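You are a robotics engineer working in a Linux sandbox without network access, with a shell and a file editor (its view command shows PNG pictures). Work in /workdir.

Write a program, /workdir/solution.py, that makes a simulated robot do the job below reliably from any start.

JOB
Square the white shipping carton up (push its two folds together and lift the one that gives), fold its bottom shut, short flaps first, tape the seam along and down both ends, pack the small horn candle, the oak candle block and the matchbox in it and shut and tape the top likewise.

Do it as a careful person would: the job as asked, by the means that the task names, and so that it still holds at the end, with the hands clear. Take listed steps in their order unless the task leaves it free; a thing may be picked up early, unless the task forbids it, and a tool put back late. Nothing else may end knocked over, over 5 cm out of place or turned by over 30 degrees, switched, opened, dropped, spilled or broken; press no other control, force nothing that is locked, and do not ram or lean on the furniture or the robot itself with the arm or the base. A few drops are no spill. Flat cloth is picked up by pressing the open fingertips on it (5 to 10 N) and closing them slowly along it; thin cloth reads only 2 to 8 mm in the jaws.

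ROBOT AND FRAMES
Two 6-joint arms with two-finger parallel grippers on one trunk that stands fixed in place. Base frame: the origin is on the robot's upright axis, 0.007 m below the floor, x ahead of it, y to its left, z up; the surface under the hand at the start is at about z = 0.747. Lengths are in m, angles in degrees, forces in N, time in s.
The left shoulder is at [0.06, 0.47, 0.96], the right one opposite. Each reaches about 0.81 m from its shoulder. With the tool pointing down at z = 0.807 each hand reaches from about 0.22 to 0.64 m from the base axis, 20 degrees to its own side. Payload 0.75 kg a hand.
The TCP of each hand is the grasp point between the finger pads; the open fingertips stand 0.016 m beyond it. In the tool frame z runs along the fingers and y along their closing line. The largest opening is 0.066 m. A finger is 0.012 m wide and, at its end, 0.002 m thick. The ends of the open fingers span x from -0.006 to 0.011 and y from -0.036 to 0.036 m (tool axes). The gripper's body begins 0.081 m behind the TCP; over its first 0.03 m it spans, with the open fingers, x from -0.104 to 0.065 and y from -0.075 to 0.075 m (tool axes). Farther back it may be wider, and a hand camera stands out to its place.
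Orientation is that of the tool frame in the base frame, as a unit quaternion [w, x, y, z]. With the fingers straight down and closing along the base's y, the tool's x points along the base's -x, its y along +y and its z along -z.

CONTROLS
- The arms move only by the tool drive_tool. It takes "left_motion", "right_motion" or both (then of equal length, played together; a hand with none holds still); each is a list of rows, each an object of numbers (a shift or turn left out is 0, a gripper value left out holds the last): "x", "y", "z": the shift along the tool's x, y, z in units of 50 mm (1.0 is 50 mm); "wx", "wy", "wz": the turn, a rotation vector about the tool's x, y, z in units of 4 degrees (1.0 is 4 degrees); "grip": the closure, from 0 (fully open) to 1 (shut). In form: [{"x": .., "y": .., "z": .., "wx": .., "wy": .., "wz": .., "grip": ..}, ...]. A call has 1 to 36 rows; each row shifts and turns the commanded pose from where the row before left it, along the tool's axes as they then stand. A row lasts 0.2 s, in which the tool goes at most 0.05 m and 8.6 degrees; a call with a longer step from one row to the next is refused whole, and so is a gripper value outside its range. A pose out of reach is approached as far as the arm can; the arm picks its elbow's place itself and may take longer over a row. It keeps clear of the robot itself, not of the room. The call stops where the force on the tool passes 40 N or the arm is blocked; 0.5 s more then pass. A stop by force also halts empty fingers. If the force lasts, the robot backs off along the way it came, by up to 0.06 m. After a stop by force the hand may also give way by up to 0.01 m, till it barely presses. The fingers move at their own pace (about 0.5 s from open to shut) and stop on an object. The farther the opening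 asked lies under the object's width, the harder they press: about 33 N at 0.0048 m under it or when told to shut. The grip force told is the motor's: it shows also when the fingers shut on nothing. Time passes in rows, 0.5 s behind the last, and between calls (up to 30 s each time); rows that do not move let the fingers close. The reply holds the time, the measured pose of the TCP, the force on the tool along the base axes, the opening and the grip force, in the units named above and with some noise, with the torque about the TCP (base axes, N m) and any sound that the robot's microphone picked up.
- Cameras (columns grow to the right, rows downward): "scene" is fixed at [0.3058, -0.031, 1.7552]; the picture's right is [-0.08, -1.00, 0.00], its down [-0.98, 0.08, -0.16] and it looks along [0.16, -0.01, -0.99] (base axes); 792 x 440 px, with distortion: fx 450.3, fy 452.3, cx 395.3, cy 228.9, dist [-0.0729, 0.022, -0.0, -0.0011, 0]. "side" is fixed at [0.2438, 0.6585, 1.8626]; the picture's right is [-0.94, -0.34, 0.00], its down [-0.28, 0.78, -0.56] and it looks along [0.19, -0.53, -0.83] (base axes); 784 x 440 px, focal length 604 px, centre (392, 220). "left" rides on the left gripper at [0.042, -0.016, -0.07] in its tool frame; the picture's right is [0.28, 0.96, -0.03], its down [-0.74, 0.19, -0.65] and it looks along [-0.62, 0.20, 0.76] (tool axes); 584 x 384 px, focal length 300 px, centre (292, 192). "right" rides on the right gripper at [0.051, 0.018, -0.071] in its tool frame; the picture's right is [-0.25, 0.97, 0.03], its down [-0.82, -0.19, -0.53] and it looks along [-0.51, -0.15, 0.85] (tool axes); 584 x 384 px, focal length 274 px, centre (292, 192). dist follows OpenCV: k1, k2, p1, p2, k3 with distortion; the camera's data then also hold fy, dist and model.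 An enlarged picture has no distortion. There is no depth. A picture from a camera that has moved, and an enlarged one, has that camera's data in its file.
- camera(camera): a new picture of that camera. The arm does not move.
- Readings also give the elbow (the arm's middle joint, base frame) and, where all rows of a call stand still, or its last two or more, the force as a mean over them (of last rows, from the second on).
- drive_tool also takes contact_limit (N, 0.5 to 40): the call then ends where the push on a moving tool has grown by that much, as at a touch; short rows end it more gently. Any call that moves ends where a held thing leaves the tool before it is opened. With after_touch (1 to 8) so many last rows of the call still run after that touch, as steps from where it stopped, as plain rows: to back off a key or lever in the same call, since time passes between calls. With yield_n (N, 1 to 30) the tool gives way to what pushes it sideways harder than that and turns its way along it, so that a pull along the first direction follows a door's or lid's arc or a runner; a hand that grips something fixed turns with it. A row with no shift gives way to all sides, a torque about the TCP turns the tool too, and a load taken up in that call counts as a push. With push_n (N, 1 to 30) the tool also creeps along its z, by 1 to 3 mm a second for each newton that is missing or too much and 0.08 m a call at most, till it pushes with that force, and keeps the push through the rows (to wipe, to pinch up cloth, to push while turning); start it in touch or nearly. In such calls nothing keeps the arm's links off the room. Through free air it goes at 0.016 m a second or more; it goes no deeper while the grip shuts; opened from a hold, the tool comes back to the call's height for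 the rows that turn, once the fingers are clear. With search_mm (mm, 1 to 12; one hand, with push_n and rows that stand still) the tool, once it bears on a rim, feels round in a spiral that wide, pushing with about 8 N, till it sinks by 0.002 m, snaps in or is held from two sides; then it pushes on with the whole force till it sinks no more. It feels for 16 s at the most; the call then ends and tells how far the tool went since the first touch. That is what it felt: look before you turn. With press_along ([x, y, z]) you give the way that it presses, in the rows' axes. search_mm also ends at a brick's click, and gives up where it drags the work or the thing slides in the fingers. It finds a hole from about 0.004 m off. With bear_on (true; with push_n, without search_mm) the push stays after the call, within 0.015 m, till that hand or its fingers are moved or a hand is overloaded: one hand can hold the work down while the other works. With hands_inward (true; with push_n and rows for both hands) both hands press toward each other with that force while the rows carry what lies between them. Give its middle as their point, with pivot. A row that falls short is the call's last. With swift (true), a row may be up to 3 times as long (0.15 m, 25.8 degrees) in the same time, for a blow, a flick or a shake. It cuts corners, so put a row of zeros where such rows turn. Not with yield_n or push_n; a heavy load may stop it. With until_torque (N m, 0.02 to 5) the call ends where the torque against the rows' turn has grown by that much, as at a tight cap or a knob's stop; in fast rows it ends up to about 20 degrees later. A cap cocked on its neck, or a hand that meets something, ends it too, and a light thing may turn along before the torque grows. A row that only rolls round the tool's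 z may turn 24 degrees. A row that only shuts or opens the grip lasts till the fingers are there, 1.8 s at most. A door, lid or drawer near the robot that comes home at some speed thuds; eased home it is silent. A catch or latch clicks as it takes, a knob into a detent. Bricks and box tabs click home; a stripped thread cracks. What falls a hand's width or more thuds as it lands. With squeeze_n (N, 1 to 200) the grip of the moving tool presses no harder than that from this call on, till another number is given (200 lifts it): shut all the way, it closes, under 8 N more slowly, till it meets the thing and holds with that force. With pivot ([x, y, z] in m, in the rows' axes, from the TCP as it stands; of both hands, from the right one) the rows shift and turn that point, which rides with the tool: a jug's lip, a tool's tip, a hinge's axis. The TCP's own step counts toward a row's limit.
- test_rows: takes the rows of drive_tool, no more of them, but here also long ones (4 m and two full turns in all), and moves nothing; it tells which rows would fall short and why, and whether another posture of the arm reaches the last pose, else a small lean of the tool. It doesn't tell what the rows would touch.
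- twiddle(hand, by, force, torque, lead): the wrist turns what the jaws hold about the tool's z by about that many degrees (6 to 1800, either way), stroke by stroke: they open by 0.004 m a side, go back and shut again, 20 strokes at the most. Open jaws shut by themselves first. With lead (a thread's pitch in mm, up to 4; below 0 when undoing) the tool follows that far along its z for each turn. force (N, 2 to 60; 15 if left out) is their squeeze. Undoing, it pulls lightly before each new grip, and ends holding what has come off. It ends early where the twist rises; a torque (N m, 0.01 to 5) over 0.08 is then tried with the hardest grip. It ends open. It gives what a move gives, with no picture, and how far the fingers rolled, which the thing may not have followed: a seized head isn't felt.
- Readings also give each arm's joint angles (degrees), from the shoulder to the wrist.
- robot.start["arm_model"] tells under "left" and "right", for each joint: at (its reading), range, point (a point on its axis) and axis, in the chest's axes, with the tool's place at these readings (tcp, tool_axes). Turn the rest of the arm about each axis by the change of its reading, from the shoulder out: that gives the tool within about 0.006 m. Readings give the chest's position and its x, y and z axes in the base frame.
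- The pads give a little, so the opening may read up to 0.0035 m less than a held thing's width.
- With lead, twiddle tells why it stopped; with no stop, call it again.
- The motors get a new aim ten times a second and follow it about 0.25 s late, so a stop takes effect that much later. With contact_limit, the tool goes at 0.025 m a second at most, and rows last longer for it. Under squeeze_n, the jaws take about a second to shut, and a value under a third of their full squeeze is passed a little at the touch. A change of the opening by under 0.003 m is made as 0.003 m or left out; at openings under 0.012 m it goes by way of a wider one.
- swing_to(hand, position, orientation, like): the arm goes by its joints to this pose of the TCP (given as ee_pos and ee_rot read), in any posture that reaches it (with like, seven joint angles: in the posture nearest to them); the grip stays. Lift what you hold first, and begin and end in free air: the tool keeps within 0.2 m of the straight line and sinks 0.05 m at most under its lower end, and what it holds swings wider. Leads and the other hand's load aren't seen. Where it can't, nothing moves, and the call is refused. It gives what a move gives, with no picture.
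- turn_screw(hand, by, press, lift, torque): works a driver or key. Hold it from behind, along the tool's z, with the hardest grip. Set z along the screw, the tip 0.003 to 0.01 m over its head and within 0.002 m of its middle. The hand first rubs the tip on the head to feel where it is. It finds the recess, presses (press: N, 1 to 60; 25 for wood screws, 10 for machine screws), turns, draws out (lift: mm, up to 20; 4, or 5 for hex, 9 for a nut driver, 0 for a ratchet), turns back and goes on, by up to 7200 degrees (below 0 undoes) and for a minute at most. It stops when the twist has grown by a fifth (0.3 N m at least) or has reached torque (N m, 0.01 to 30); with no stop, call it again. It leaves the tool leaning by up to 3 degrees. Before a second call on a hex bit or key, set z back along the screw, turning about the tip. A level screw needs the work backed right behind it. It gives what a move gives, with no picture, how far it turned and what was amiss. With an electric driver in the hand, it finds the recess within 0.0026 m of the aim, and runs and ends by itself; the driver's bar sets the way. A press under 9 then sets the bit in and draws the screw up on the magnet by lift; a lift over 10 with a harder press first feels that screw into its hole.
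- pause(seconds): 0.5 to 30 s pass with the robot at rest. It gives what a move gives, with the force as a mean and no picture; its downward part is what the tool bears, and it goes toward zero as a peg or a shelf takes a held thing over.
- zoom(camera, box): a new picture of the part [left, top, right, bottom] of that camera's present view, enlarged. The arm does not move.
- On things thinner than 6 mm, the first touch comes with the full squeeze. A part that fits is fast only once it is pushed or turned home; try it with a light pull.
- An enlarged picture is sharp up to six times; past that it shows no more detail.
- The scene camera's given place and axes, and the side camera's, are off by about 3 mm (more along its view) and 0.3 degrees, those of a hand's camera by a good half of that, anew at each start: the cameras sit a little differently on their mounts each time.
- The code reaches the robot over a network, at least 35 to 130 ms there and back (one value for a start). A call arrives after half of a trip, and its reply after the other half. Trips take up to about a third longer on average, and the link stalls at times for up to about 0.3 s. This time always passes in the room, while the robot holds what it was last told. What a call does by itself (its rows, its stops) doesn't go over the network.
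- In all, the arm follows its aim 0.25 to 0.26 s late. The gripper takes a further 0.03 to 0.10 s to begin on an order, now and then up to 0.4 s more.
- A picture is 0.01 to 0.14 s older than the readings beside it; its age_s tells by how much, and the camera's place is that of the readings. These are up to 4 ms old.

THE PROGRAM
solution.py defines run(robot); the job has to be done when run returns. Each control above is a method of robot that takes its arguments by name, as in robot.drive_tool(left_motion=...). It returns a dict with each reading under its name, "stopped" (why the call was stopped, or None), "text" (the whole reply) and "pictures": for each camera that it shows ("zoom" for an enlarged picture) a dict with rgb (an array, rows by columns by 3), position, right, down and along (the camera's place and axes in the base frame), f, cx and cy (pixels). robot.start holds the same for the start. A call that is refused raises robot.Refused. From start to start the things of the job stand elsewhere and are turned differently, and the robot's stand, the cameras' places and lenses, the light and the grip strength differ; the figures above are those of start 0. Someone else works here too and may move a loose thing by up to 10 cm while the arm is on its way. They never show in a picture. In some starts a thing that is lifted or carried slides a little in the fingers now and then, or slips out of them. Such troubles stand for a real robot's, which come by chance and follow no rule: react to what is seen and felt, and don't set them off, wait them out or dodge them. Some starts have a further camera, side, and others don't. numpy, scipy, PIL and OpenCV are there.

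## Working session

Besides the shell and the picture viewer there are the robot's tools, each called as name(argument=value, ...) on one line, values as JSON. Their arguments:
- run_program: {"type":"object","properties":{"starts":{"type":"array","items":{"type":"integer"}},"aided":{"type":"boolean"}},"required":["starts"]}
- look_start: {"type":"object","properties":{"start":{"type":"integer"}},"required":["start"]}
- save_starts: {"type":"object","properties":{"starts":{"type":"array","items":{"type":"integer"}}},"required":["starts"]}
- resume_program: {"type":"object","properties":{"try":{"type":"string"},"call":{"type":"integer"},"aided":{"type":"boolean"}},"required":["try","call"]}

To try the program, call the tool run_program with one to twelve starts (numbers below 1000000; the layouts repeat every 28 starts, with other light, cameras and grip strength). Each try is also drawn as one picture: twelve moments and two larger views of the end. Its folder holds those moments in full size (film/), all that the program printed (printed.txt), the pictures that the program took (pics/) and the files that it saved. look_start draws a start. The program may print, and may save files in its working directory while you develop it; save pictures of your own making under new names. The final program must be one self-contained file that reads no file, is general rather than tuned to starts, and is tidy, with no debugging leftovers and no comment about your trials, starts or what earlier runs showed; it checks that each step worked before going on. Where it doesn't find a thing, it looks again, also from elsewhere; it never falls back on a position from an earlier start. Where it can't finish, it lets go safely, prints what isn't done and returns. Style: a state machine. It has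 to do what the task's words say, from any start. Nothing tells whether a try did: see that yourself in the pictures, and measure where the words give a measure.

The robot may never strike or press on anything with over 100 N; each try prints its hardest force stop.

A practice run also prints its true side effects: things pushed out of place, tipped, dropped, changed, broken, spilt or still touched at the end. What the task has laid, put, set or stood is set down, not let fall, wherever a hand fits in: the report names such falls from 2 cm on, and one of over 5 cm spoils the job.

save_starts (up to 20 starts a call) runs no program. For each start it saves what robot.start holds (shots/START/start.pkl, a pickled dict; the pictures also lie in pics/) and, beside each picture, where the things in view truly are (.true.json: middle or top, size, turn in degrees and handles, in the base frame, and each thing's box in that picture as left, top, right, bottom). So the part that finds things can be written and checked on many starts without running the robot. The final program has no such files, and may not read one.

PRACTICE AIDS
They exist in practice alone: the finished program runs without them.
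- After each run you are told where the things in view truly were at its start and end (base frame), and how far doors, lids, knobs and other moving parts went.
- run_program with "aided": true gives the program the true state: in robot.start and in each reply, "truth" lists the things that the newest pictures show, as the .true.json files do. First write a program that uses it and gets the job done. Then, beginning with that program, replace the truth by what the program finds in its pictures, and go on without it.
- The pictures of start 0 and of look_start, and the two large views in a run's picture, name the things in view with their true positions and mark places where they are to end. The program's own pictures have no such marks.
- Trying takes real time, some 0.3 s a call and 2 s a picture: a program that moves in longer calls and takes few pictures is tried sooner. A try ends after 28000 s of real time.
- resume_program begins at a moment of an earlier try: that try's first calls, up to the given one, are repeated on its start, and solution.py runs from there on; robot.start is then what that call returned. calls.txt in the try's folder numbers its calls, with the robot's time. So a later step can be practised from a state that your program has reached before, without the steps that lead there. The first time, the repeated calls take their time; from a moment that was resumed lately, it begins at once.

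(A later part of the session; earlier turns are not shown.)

```bash
cd /workdir && ls && ls src exp tools && wc -l src/*
```

```text
__pycache__
exp
pics
runs
shots
solution.py
src
start0
tools
v
exp:
dev.py
dev2.py
e1.py
e2.py
e3.py
e4.py
e5.py
e6.py
e7.py
f1.py
f10.py
f11.py
f12.py
f2.py
f3.py
f4.py
f5.py
f6.py
f7.py
f8.py
f9.py
g1.py
g10.py
g11.py
g2.py
g3.py
g4.py
g5.py
g6.py
g7.py
g8.py
g9.py
h1.py
h2.py
lib.py

src:
00_head.py
10_motion.py
20_carton.py
25_things.py
30_vision.py
40_body.py
50_watch.py

tools:
b.sh
calfit.py
calmodel.py
env.py
fric.py
fric2.py
jerr.py
last.sh
layouts.py
mk.sh
mont.py
more.py
plot.py
rect.py
scan1.py
x.sh
  116 src/00_head.py
  205 src/10_motion.py
  120 src/20_carton.py
  125 src/25_things.py
  317 src/30_vision.py
  183 src/40_body.py
   80 src/50_watch.py
 1146 total
```

```bash
cd /workdir && cat src/00_head.py src/10_motion.py src/20_carton.py
```

```text
"""Sets a shipping carton up, tapes its bottom, packs it and tapes its top."""
import itertools
from collections import namedtuple
from functools import cached_property, lru_cache

import cv2
import numpy as np
from scipy.interpolate import CubicSpline
from scipy.spatial.distance import cdist
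from scipy.spatial.transform import Rotation

X, Y, Z = np.eye(3)
ZERO = np.zeros(3)


class Trouble(Exception):
    """A step did not work."""


# ---------------------------------------------------------------- geometry

def vec(*values):
    return np.array(values, float)


def norm(v):
    return float(np.sqrt(np.dot(v, v)))


def unit(v):
    return v / norm(v)


def cos(degrees):
    return np.cos(np.radians(degrees))


def sin(degrees):
    return np.sin(np.radians(degrees))


def cross(a, b):
    return vec(a[1] * b[2] - a[2] * b[1], a[2] * b[0] - a[0] * b[2], a[0] * b[1] - a[1] * b[0])


def heading(degrees):
    return vec(cos(degrees), sin(degrees), 0)


def bearing(v):
    return float(np.degrees(np.arctan2(v[1], v[0])))


def wrap(degrees, period=360):
    return (degrees + period / 2) % period - period / 2


def exp_rot(v):
    return cv2.Rodrigues(np.asarray(v, float))[0]


def log_rot(R):
    return Rotation.from_matrix(R).as_rotvec()


def turn(axis, degrees):
    return exp_rot(unit(axis) * np.radians(degrees))


def angle_between(R1, R2):
    return float(np.degrees(np.arccos(np.clip((np.sum(R1 * R2) - 1) / 2, -1, 1))))


def frame(z, x=None, y=None):
    """Axes with the given z, and x or y as near as can be to the given one."""
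    z = unit(z)
    x = unit(cross(y, z)) if x is None else unit(x - z * (x @ z))
    return np.column_stack([x, cross(z, x), z])



def leaning(toward, lean):
    """Axes of a hand that points down and `lean` degrees toward that side, its bulky back up."""
    return frame(toward * sin(lean) - Z * cos(lean), y=cross(Z, toward))


def level(v):
    return v * (X + Y)


Box = namedtuple('Box', 'centre R half')


def box_distance(points, boxes):
    """How far each point lies outside the nearest box."""
    centres, axes, halves = (np.array(part) for part in zip(*boxes))
    local = np.einsum('pbi,bij->pbj', points[:, None] - centres, axes)
    beyond = np.abs(local) - halves
    return (np.linalg.norm(np.maximum(beyond, 0), axis=2) + np.minimum(beyond.max(axis=2), 0)).min(axis=1)


def shadowed(points, rays, boxes):
    """Whether the ray from each point meets a box."""
    centres, axes, halves = (np.array(part) for part in zip(*boxes))
    local = np.einsum('pbi,bij->pbj', points[:, None] - centres, axes)
    way = np.einsum('pi,bij->pbj', rays, axes) + 1e-12
    enter, leave = -local / way - halves / np.abs(way), -local / way + halves / np.abs(way)
    return np.any(np.maximum(enter.max(axis=2), 0) < leave.min(axis=2), axis=1)


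def ball_gap(a, b):
    return float((cdist(a[:, :3], b[:, :3]) - a[:, 3:] - b[:, 3]).min())


def box_gap(balls, boxes):
    return float((box_distance(balls[:, :3], boxes) - balls[:, 3]).min()) if boxes else 1.0

# ---------------------------------------------------------------- the arms

UPPER_ARM, FOREARM, HAND_LENGTH, ELBOW_CRANK = 0.3059, 0.3, 0.1997, np.radians(11.25)
TRUNK_LEAN = 0.5
JOINT_LIMITS = np.radians([[-170, 170], [-100, 67], [22, 174], [-170, 170], [-101, 122], [-171, 171]])
EASY_RANGE = np.radians([[-165, 165], [-95, 64], [38, 170], [-165, 165], [-98, 119], [-166, 166]])
STIFFNESS = vec(82, 230, 280, 60, 120, 33)                     # N m per radian
SAG = np.radians([0, 0.15, 0.19, 0.8, 0.45, 1.0])              # per N m of the arm's weight
DEAD_BAND = np.radians([0.23, 0.03, 0.24, 0.12, 0.07, 0.26])   # what friction holds back
LOAD_BAND = np.radians([0, 0.092, 0.05, 0.04, 0.04, 0.1])      # and per N m on the joint
OPEN = 0.066
TIP = vec(0.004, 0, 0.016)
# How far the joints' zeros, the shoulder's place and lean and the hand camera's place may be off.
ARM_ERRORS = np.r_[np.radians([0.8, 0.8, 0.8, 3, 1.2, 2.5]), [0.003] * 3, np.radians([0.3, 0.3]), [0.002] * 3]
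# Which of an arm's balls belong together.
FINGER_PARTS = [slice(14, 24), slice(24, 34)]
ARM_PARTS = [slice(0, 7), slice(7, 14), slice(34, 48), slice(48, 53), slice(53, 58)]

# A pose of the TCP, with the jaws' opening and the force to press with at the point `at`.
Way = namedtuple('Way', 'p R opening force at', defaults=(None, ZERO, TIP))


def placed(point, R, opening=None, force=ZERO, at=TIP):
    """The way point that brings the point `at` of the tool to `point`."""
    return Way(point - R @ at, R, opening, force, at)


def swung(way, pivot, axis, degrees, step=ZERO):
    Q = turn(axis, degrees)
    return way._replace(p=pivot + Q @ (way.p - pivot) + step, R=Q @ way.R)


def backed(way, distance, step=ZERO):
    """The way point drawn back along the fingers, pressing on nothing."""
    return way._replace(p=way.p - way.R[:, 2] * distance + step, force=ZERO)


def ease(q):
    """How many degrees the joints stay from their limits, from a stretched elbow and from a straight wrist."""
    return float(np.degrees(min(np.minimum(q - EASY_RANGE[:, 0], EASY_RANGE[:, 1] - q).min(), abs(q[4]) - 0.17)))


def rot_y(a):
    c, s = np.cos(a), np.sin(a)
    return np.array([[c, 0, s], [0, 1, 0], [-s, 0, c]])


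def rot_z(a):
    c, s = np.cos(a), np.sin(a)
    return np.array([[c, -s, 0], [s, c, 0], [0, 0, 1]])


@lru_cache(maxsize=64)
def hand_balls(opening):
    """Balls (x, y, z, radius in the tool frame) that fill the gripper."""
    finger = [(5, 1, 12, 5), (4, 4, 1, 8), (-4, 7, -14, 9), (8, 7, -14, 9), (-12, 10, -30, 11), (9, 10, -30, 11),
              (-19, 12, -45, 12), (15, 12, -45, 12), (-12, 14, -62, 12), (8, 14, -62, 12)]
    balls = [(x, side * (y + 500 * opening), z, r) for side in (-1, 1) for x, y, z, r in finger]
    balls += [(x, y, -85, 15) for x in (-12, 4) for y in (-63, -42, 42, 63)]
    balls += [(x, y, -85, 15) for x in (-22, 15) for y in (-20, 0, 20)]
    balls += [(x, y, z, 18) for x, z in ((-78, -118), (-97, -110)) for y in (-11, 11)]
    balls += [(-55, 0, -120, 15), (53, -16, -80, 14), (53, 16, -80, 14), (-10, 0, -115, 32), (0, 0, -155, 36),
              (0, 0, -200, 40)]
    return np.array(balls) / 1000


class Arm:
    """Kinematics of one arm, as its motors read it and as the cameras find it."""

    def __init__(self, name):
        self.name = name
        self.sign = -1 if name == 'left' else 1
        self.shoulder = vec(0.06, -0.47 * self.sign, 0.96)
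        self.error = np.zeros(len(ARM_ERRORS))
        self.bias = np.zeros(6)
        self.direction = np.zeros(6)
        self.load = None
        self.held = np.zeros((0, 4))
        self.read = self.q = self.command = self.way = None
        self.width = self.squeeze = 0.0
        self.force = self.torque = ZERO

    @property
    def error(self):
        return self._error

    @error.setter
    def error(self, values):
        self._error = values
        self.offsets, self.shift, lean, self.eye_error = np.split(values, [6, 9, 11])
        self.lean = exp_rot(np.r_[lean, 0]) @ turn(Y, TRUNK_LEAN)

    def chain(self, q):
        """TCP, tool axes, joint points and joint axes of the ideal arm."""
        s = self.sign
        base = rot_z(s * q[0])
        elbow = self.shoulder + base @ rot_y(q[1] + ELBOW_CRANK)[:, 2] * UPPER_ARM
        fore = base @ rot_y(q[1] + q[2])
        wrist = elbow + fore[:, 2] * FOREARM
        rolled = fore @ rot_z(s * q[3])
        R = rolled @ rot_y(q[4]) @ rot_z(s * q[5])
        points = np.array([self.shoulder, self.shoulder, elbow, wrist, wrist, wrist])
        axes = np.array([Z * s, base[:, 1], base[:, 1], fore[:, 2] * s, rolled[:, 1], R[:, 2] * s])
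        return wrist + R[:, 2] * HAND_LENGTH, R, points, axes

    def true_pose(self, q):
        p, R = self.chain(q + self.offsets)[:2]
        return self.shoulder + self.shift + self.lean @ (p - self.shoulder), self.lean @ R

    def pose(self):
        return self.true_pose(self.read)

    def point(self, at=TIP):
        p, R = self.pose()
        return p + R @ at

    def postures(self, way):
        """The joint readings that give a true pose: with the wrist bent down, and with it bent up."""
        s = self.sign
        R = self.lean.T @ way.R
        w = self.lean.T @ (way.p - self.shoulder - self.shift) - R[:, 2] * HAND_LENGTH
        d = norm(w)
        if not 0.1 < d < UPPER_ARM + FOREARM:
            return []
        waist = np.arctan2(w[1], w[0])
        lift = (np.arctan2(np.hypot(w[0], w[1]), w[2]) - ELBOW_CRANK
                - np.arccos((UPPER_ARM ** 2 + d * d - FOREARM ** 2) / (2 * UPPER_ARM * d)))
        bend = np.pi + ELBOW_CRANK - np.arccos(
            (UPPER_ARM ** 2 + FOREARM ** 2 - d * d) / (2 * UPPER_ARM * FOREARM))
        M = (rot_z(waist) @ rot_y(lift + bend)).T @ R
        pitch = np.arccos(np.clip(M[2, 2], -1, 1))
        both = [vec(s * waist, lift, bend, s * np.arctan2(k * M[1, 2], k * M[0, 2]), k * pitch,
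                    s * np.arctan2(k * M[2, 1], -k * M[2, 0])) - self.offsets for k in (1, -1)]
        return [q for q in both if np.all(q > JOINT_LIMITS[:, 0]) and np.all(q < JOINT_LIMITS[:, 1])]

    def solve(self, way, near):
        return min(self.postures(way), key=lambda q: abs(q[3] - near[3]), default=None)

    def plan(self, ways):
        """The easiest postures for a run of way points, and their ease."""
        plans = [(-90, [])]
        for q in self.postures(ways[0]):
            path = [q]
            for way in ways[1:]:
                q = self.solve(way, q)
                if q is None or abs(q[3] - path[-1][3]) > 1.6:
                    break
                path.append(q)
            else:
                plans.append((min(map(ease, path)), path))
        return max(plans, key=lambda plan: plan[0])

    def balls(self, q, opening=None):
        """Balls that fill the arm, and last what it holds, in the base frame."""
        p, R, points, _ = self.chain(q + self.offsets)
        local = np.vstack([hand_balls(self.width if opening is None else opening), self.held])
        t = np.linspace(0, 0.85, 7)[:, None]
        links = points[2] + np.vstack([(points[0] - points[2]) * t[::-1], (points[3] - points[2]) * t])
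        centres = (np.vstack([links, p + local[:, :3] @ R.T]) - self.shoulder) @ self.lean.T
        return np.c_[centres + self.shoulder + self.shift, np.r_[np.full(14, 0.04), local[:, 3]]]

    def give(self, q, force, at):
        """How far the soft joints lag behind their command under weight and force."""
        p, R, points, axes = self.chain(q)

        def torque(point, f):
            return np.sum(axes * np.cross(point - points, f), axis=1)

        elbow, wrist = points[2], points[3]
        weight = (torque(self.shoulder * 0.35 + elbow * 0.65, -7.85 * Z) * vec(1, 1, 0, 0, 0, 0)
                  + torque(elbow * 0.4 + wrist * 0.6, -6.87 * Z) * vec(1, 1, 1, 0, 0, 0)
                  + torque(wrist + R @ vec(-0.01, 0, 0.085), -7.85 * Z))
        outer = torque(p + R @ at, -force)
        if self.load is not None:
            outer += torque(p + R @ self.load[1], -Z * self.load[0])
        friction = (DEAD_BAND + LOAD_BAND * np.abs(weight + outer)) * self.direction
        return SAG * weight + outer / STIFFNESS - friction

    def aim(self, q, force, at):
        """The pose to command so that the joints come to rest at q."""
        self.direction = np.clip(self.direction + (q - self.q) / np.radians(0.12), -1, 1)
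        self.q = q
        return self.chain(q - self.give(q, force, at) - self.bias)[:2]

    def take(self, reply):
        self.read = np.radians(np.delete(reply[self.name + '_joint angles'], 2))
        w, x, y, z = reply[self.name + '_ee_rot']
        self.read_pose = vec(*reply[self.name + '_ee_pos']), Rotation.from_quat([x, y, z, w]).as_matrix()
        p, R, points, axes = self.chain(self.read)
        jacobian = np.cross(axes, p - points).T
        self.read = self.read + jacobian.T @ np.linalg.solve(
            jacobian @ jacobian.T + 0.01 * np.eye(3), self.read_pose[0] - p)
        self.width = reply[self.name + '_width']
        self.squeeze = reply[self.name + '_gripper_force']
        self.force = vec(*reply[self.name + '_ft_force'])
        self.torque = vec(*reply[self.name + '_ft_torque'])

    def stand(self):
        """Plan on from where the arm really is."""
        self.q = self.read
        self.way = Way(*self.pose())

    def shifted(self, step=ZERO, opening=None, force=ZERO):
        return Way(self.way.p + step, self.way.R, opening, force, self.way.at)


# ---------------------------------------------------------------- the carton

LENGTH, WIDTH, HALF_WALL, FLAP, BOARD = 0.22, 0.15, 0.0505, 0.076, 0.004
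FLAT_CORNER, FLAT_HEIGHT = 2.0, 0.0066   # the flat carton gapes a little; the height of its middle
BOTTOM, TOP = 0, 1
LONG, SHORT = (0, 2), (1, 3)


def strokes_round(corners, counts):
    """Cuts the sides of a polygon into so many strokes each, of five points each."""
    corners = np.array(corners, float)
    sides = zip(corners, np.roll(corners, -1, axis=0), counts)
    return np.vstack([a + (b - a) * ((np.arange(5 * n) + 0.7) / (5 * n + 0.4)).reshape(n, 5, 1) for a, b, n in sides])


def panel_strokes():
    """Strokes round both faces of the twelve panels, anticlockwise and in half sizes, and their panels."""
    strokes = [strokes_round([(-s, s, -1), (-s, s, 1), (s, s, 1), (s, s, -1)], [3, 8 if panel % 2 == 0 else 6] * 2)
               for panel in range(12) for s in (1, -1)]
    return np.vstack(strokes), np.repeat(np.arange(24) // 2, [len(s) for s in strokes])


PANEL_STROKES, PANEL_OF = panel_strokes()


class Flap(namedtuple('Flap', 'hinge out axis angle half')):
    """A flap: the middle of its crease, its wall's outward normal, the way it points when unfolded."""

    @property
    def crease(self):
        """The axis about which it folds inward."""
        return cross(self.out, self.axis)

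    def along(self, angle=None):
        angle = self.angle if angle is None else angle
        return self.axis * cos(angle) - self.out * sin(angle)

    def normal(self, angle=None):
        return cross(self.along(angle), self.crease)

    def point(self, radius, angle=None):
        return self.hinge + self.along(angle) * radius


class Carton:
    """The tube of four walls with its eight flaps.

    Its x runs along the long walls and its z toward the bottom flaps; `corner` is the
    angle between its walls.
    """

    ink = vec(0.5, -0.4, -0.8)

    def __init__(self, centre, R, corner, folds=None):
        self.centre, self.R, self.corner = centre, R, corner
        self.folds = np.zeros((2, 4)) if folds is None else np.array(folds, float)

    @staticmethod
    def lying(centre, yaw, corner):
        return Carton(centre, frame(cross(heading(yaw), Z), y=Z), corner)

    def moved(self, Q, pivot, step=ZERO):
        return Carton(pivot + Q @ (self.centre - pivot) + step, Q @ self.R, self.corner, self.folds)

    def corners(self):
        long = self.R[:, 0] * LENGTH / 2
        short = self.R @ heading(self.corner) * WIDTH / 2
        return self.centre + np.array([-long - short, long - short, long + short, short - long])

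    @property
    def upper(self):
        return BOTTOM if self.R[2, 2] > 0 else TOP

    def flap(self, wall, end=None):
        end = self.upper if end is None else end
        a, b = self.corners()[[wall, (wall + 1) % 4]]
        out = cross(unit(b - a), self.R[:, 2])
        axis = self.R[:, 2] * (1 if end == BOTTOM else -1)
        hinge = (a + b + out * BOARD) / 2 + axis * (HALF_WALL - BOARD * (wall in SHORT))
        return Flap(hinge, out, axis, self.folds[end, wall], norm(b - a) / 2 - 0.003)

    def facing(self, direction, walls):
        return max(walls, key=lambda wall: self.flap(wall).out @ direction)

    @cached_property
    def boxes(self):
        """The walls, the bottom flaps and the top flaps."""
        walls, flaps = [], []
        for end, wall in itertools.product((BOTTOM, TOP), range(4)):
            f = self.flap(wall, end)
            flaps.append(Box(f.point(FLAP / 2), np.column_stack([f.crease, f.normal(), f.along()]),
                             vec(f.half, BOARD / 2, FLAP / 2)))
            if end == BOTTOM:
                height = (f.hinge - self.centre) @ f.axis
                walls.append(Box(f.hinge - f.axis * height, np.column_stack([f.crease, f.out, f.axis]),
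                                 vec(f.half + 0.003, BOARD / 2, height)))
        return walls + flaps

    @cached_property
    def faces(self):
        """The strokes round the panels' broad faces, and those faces' normals."""
        centres, axes, halves = (np.array(part)[PANEL_OF] for part in zip(*self.boxes))
        strokes = centres[:, None] + np.einsum('gij,gkj->gki', axes, PANEL_STROKES * halves[:, None])
        return strokes, axes[:, :, 1] * PANEL_STROKES[:, 0, 1:2]

    def outline(self, eye):
        return self.faces[0]

    def visible(self, strokes, eye):
        middles = strokes.mean(axis=1)
        rays = (eye - middles) / np.linalg.norm(eye - middles, axis=1)[:, None]
        level = PANEL_STROKES[:, :, 2].mean(axis=1)
        on_wall = PANEL_OF < 4
        fold = self.folds[np.where(on_wall, level < 0, PANEL_OF // 4 - 1), PANEL_OF % 4]
        unbent = ((level < -0.999) | on_wall & (level > 0.999)) & (np.abs(fold) < 35)
        seen = (np.sum(self.faces[1] * rays, axis=1) > 0.15) & ~unbent
        seen[seen] = ~shadowed(middles[seen] + self.faces[1][seen] * 0.0005, rays[seen], self.boxes)
        return seen
```

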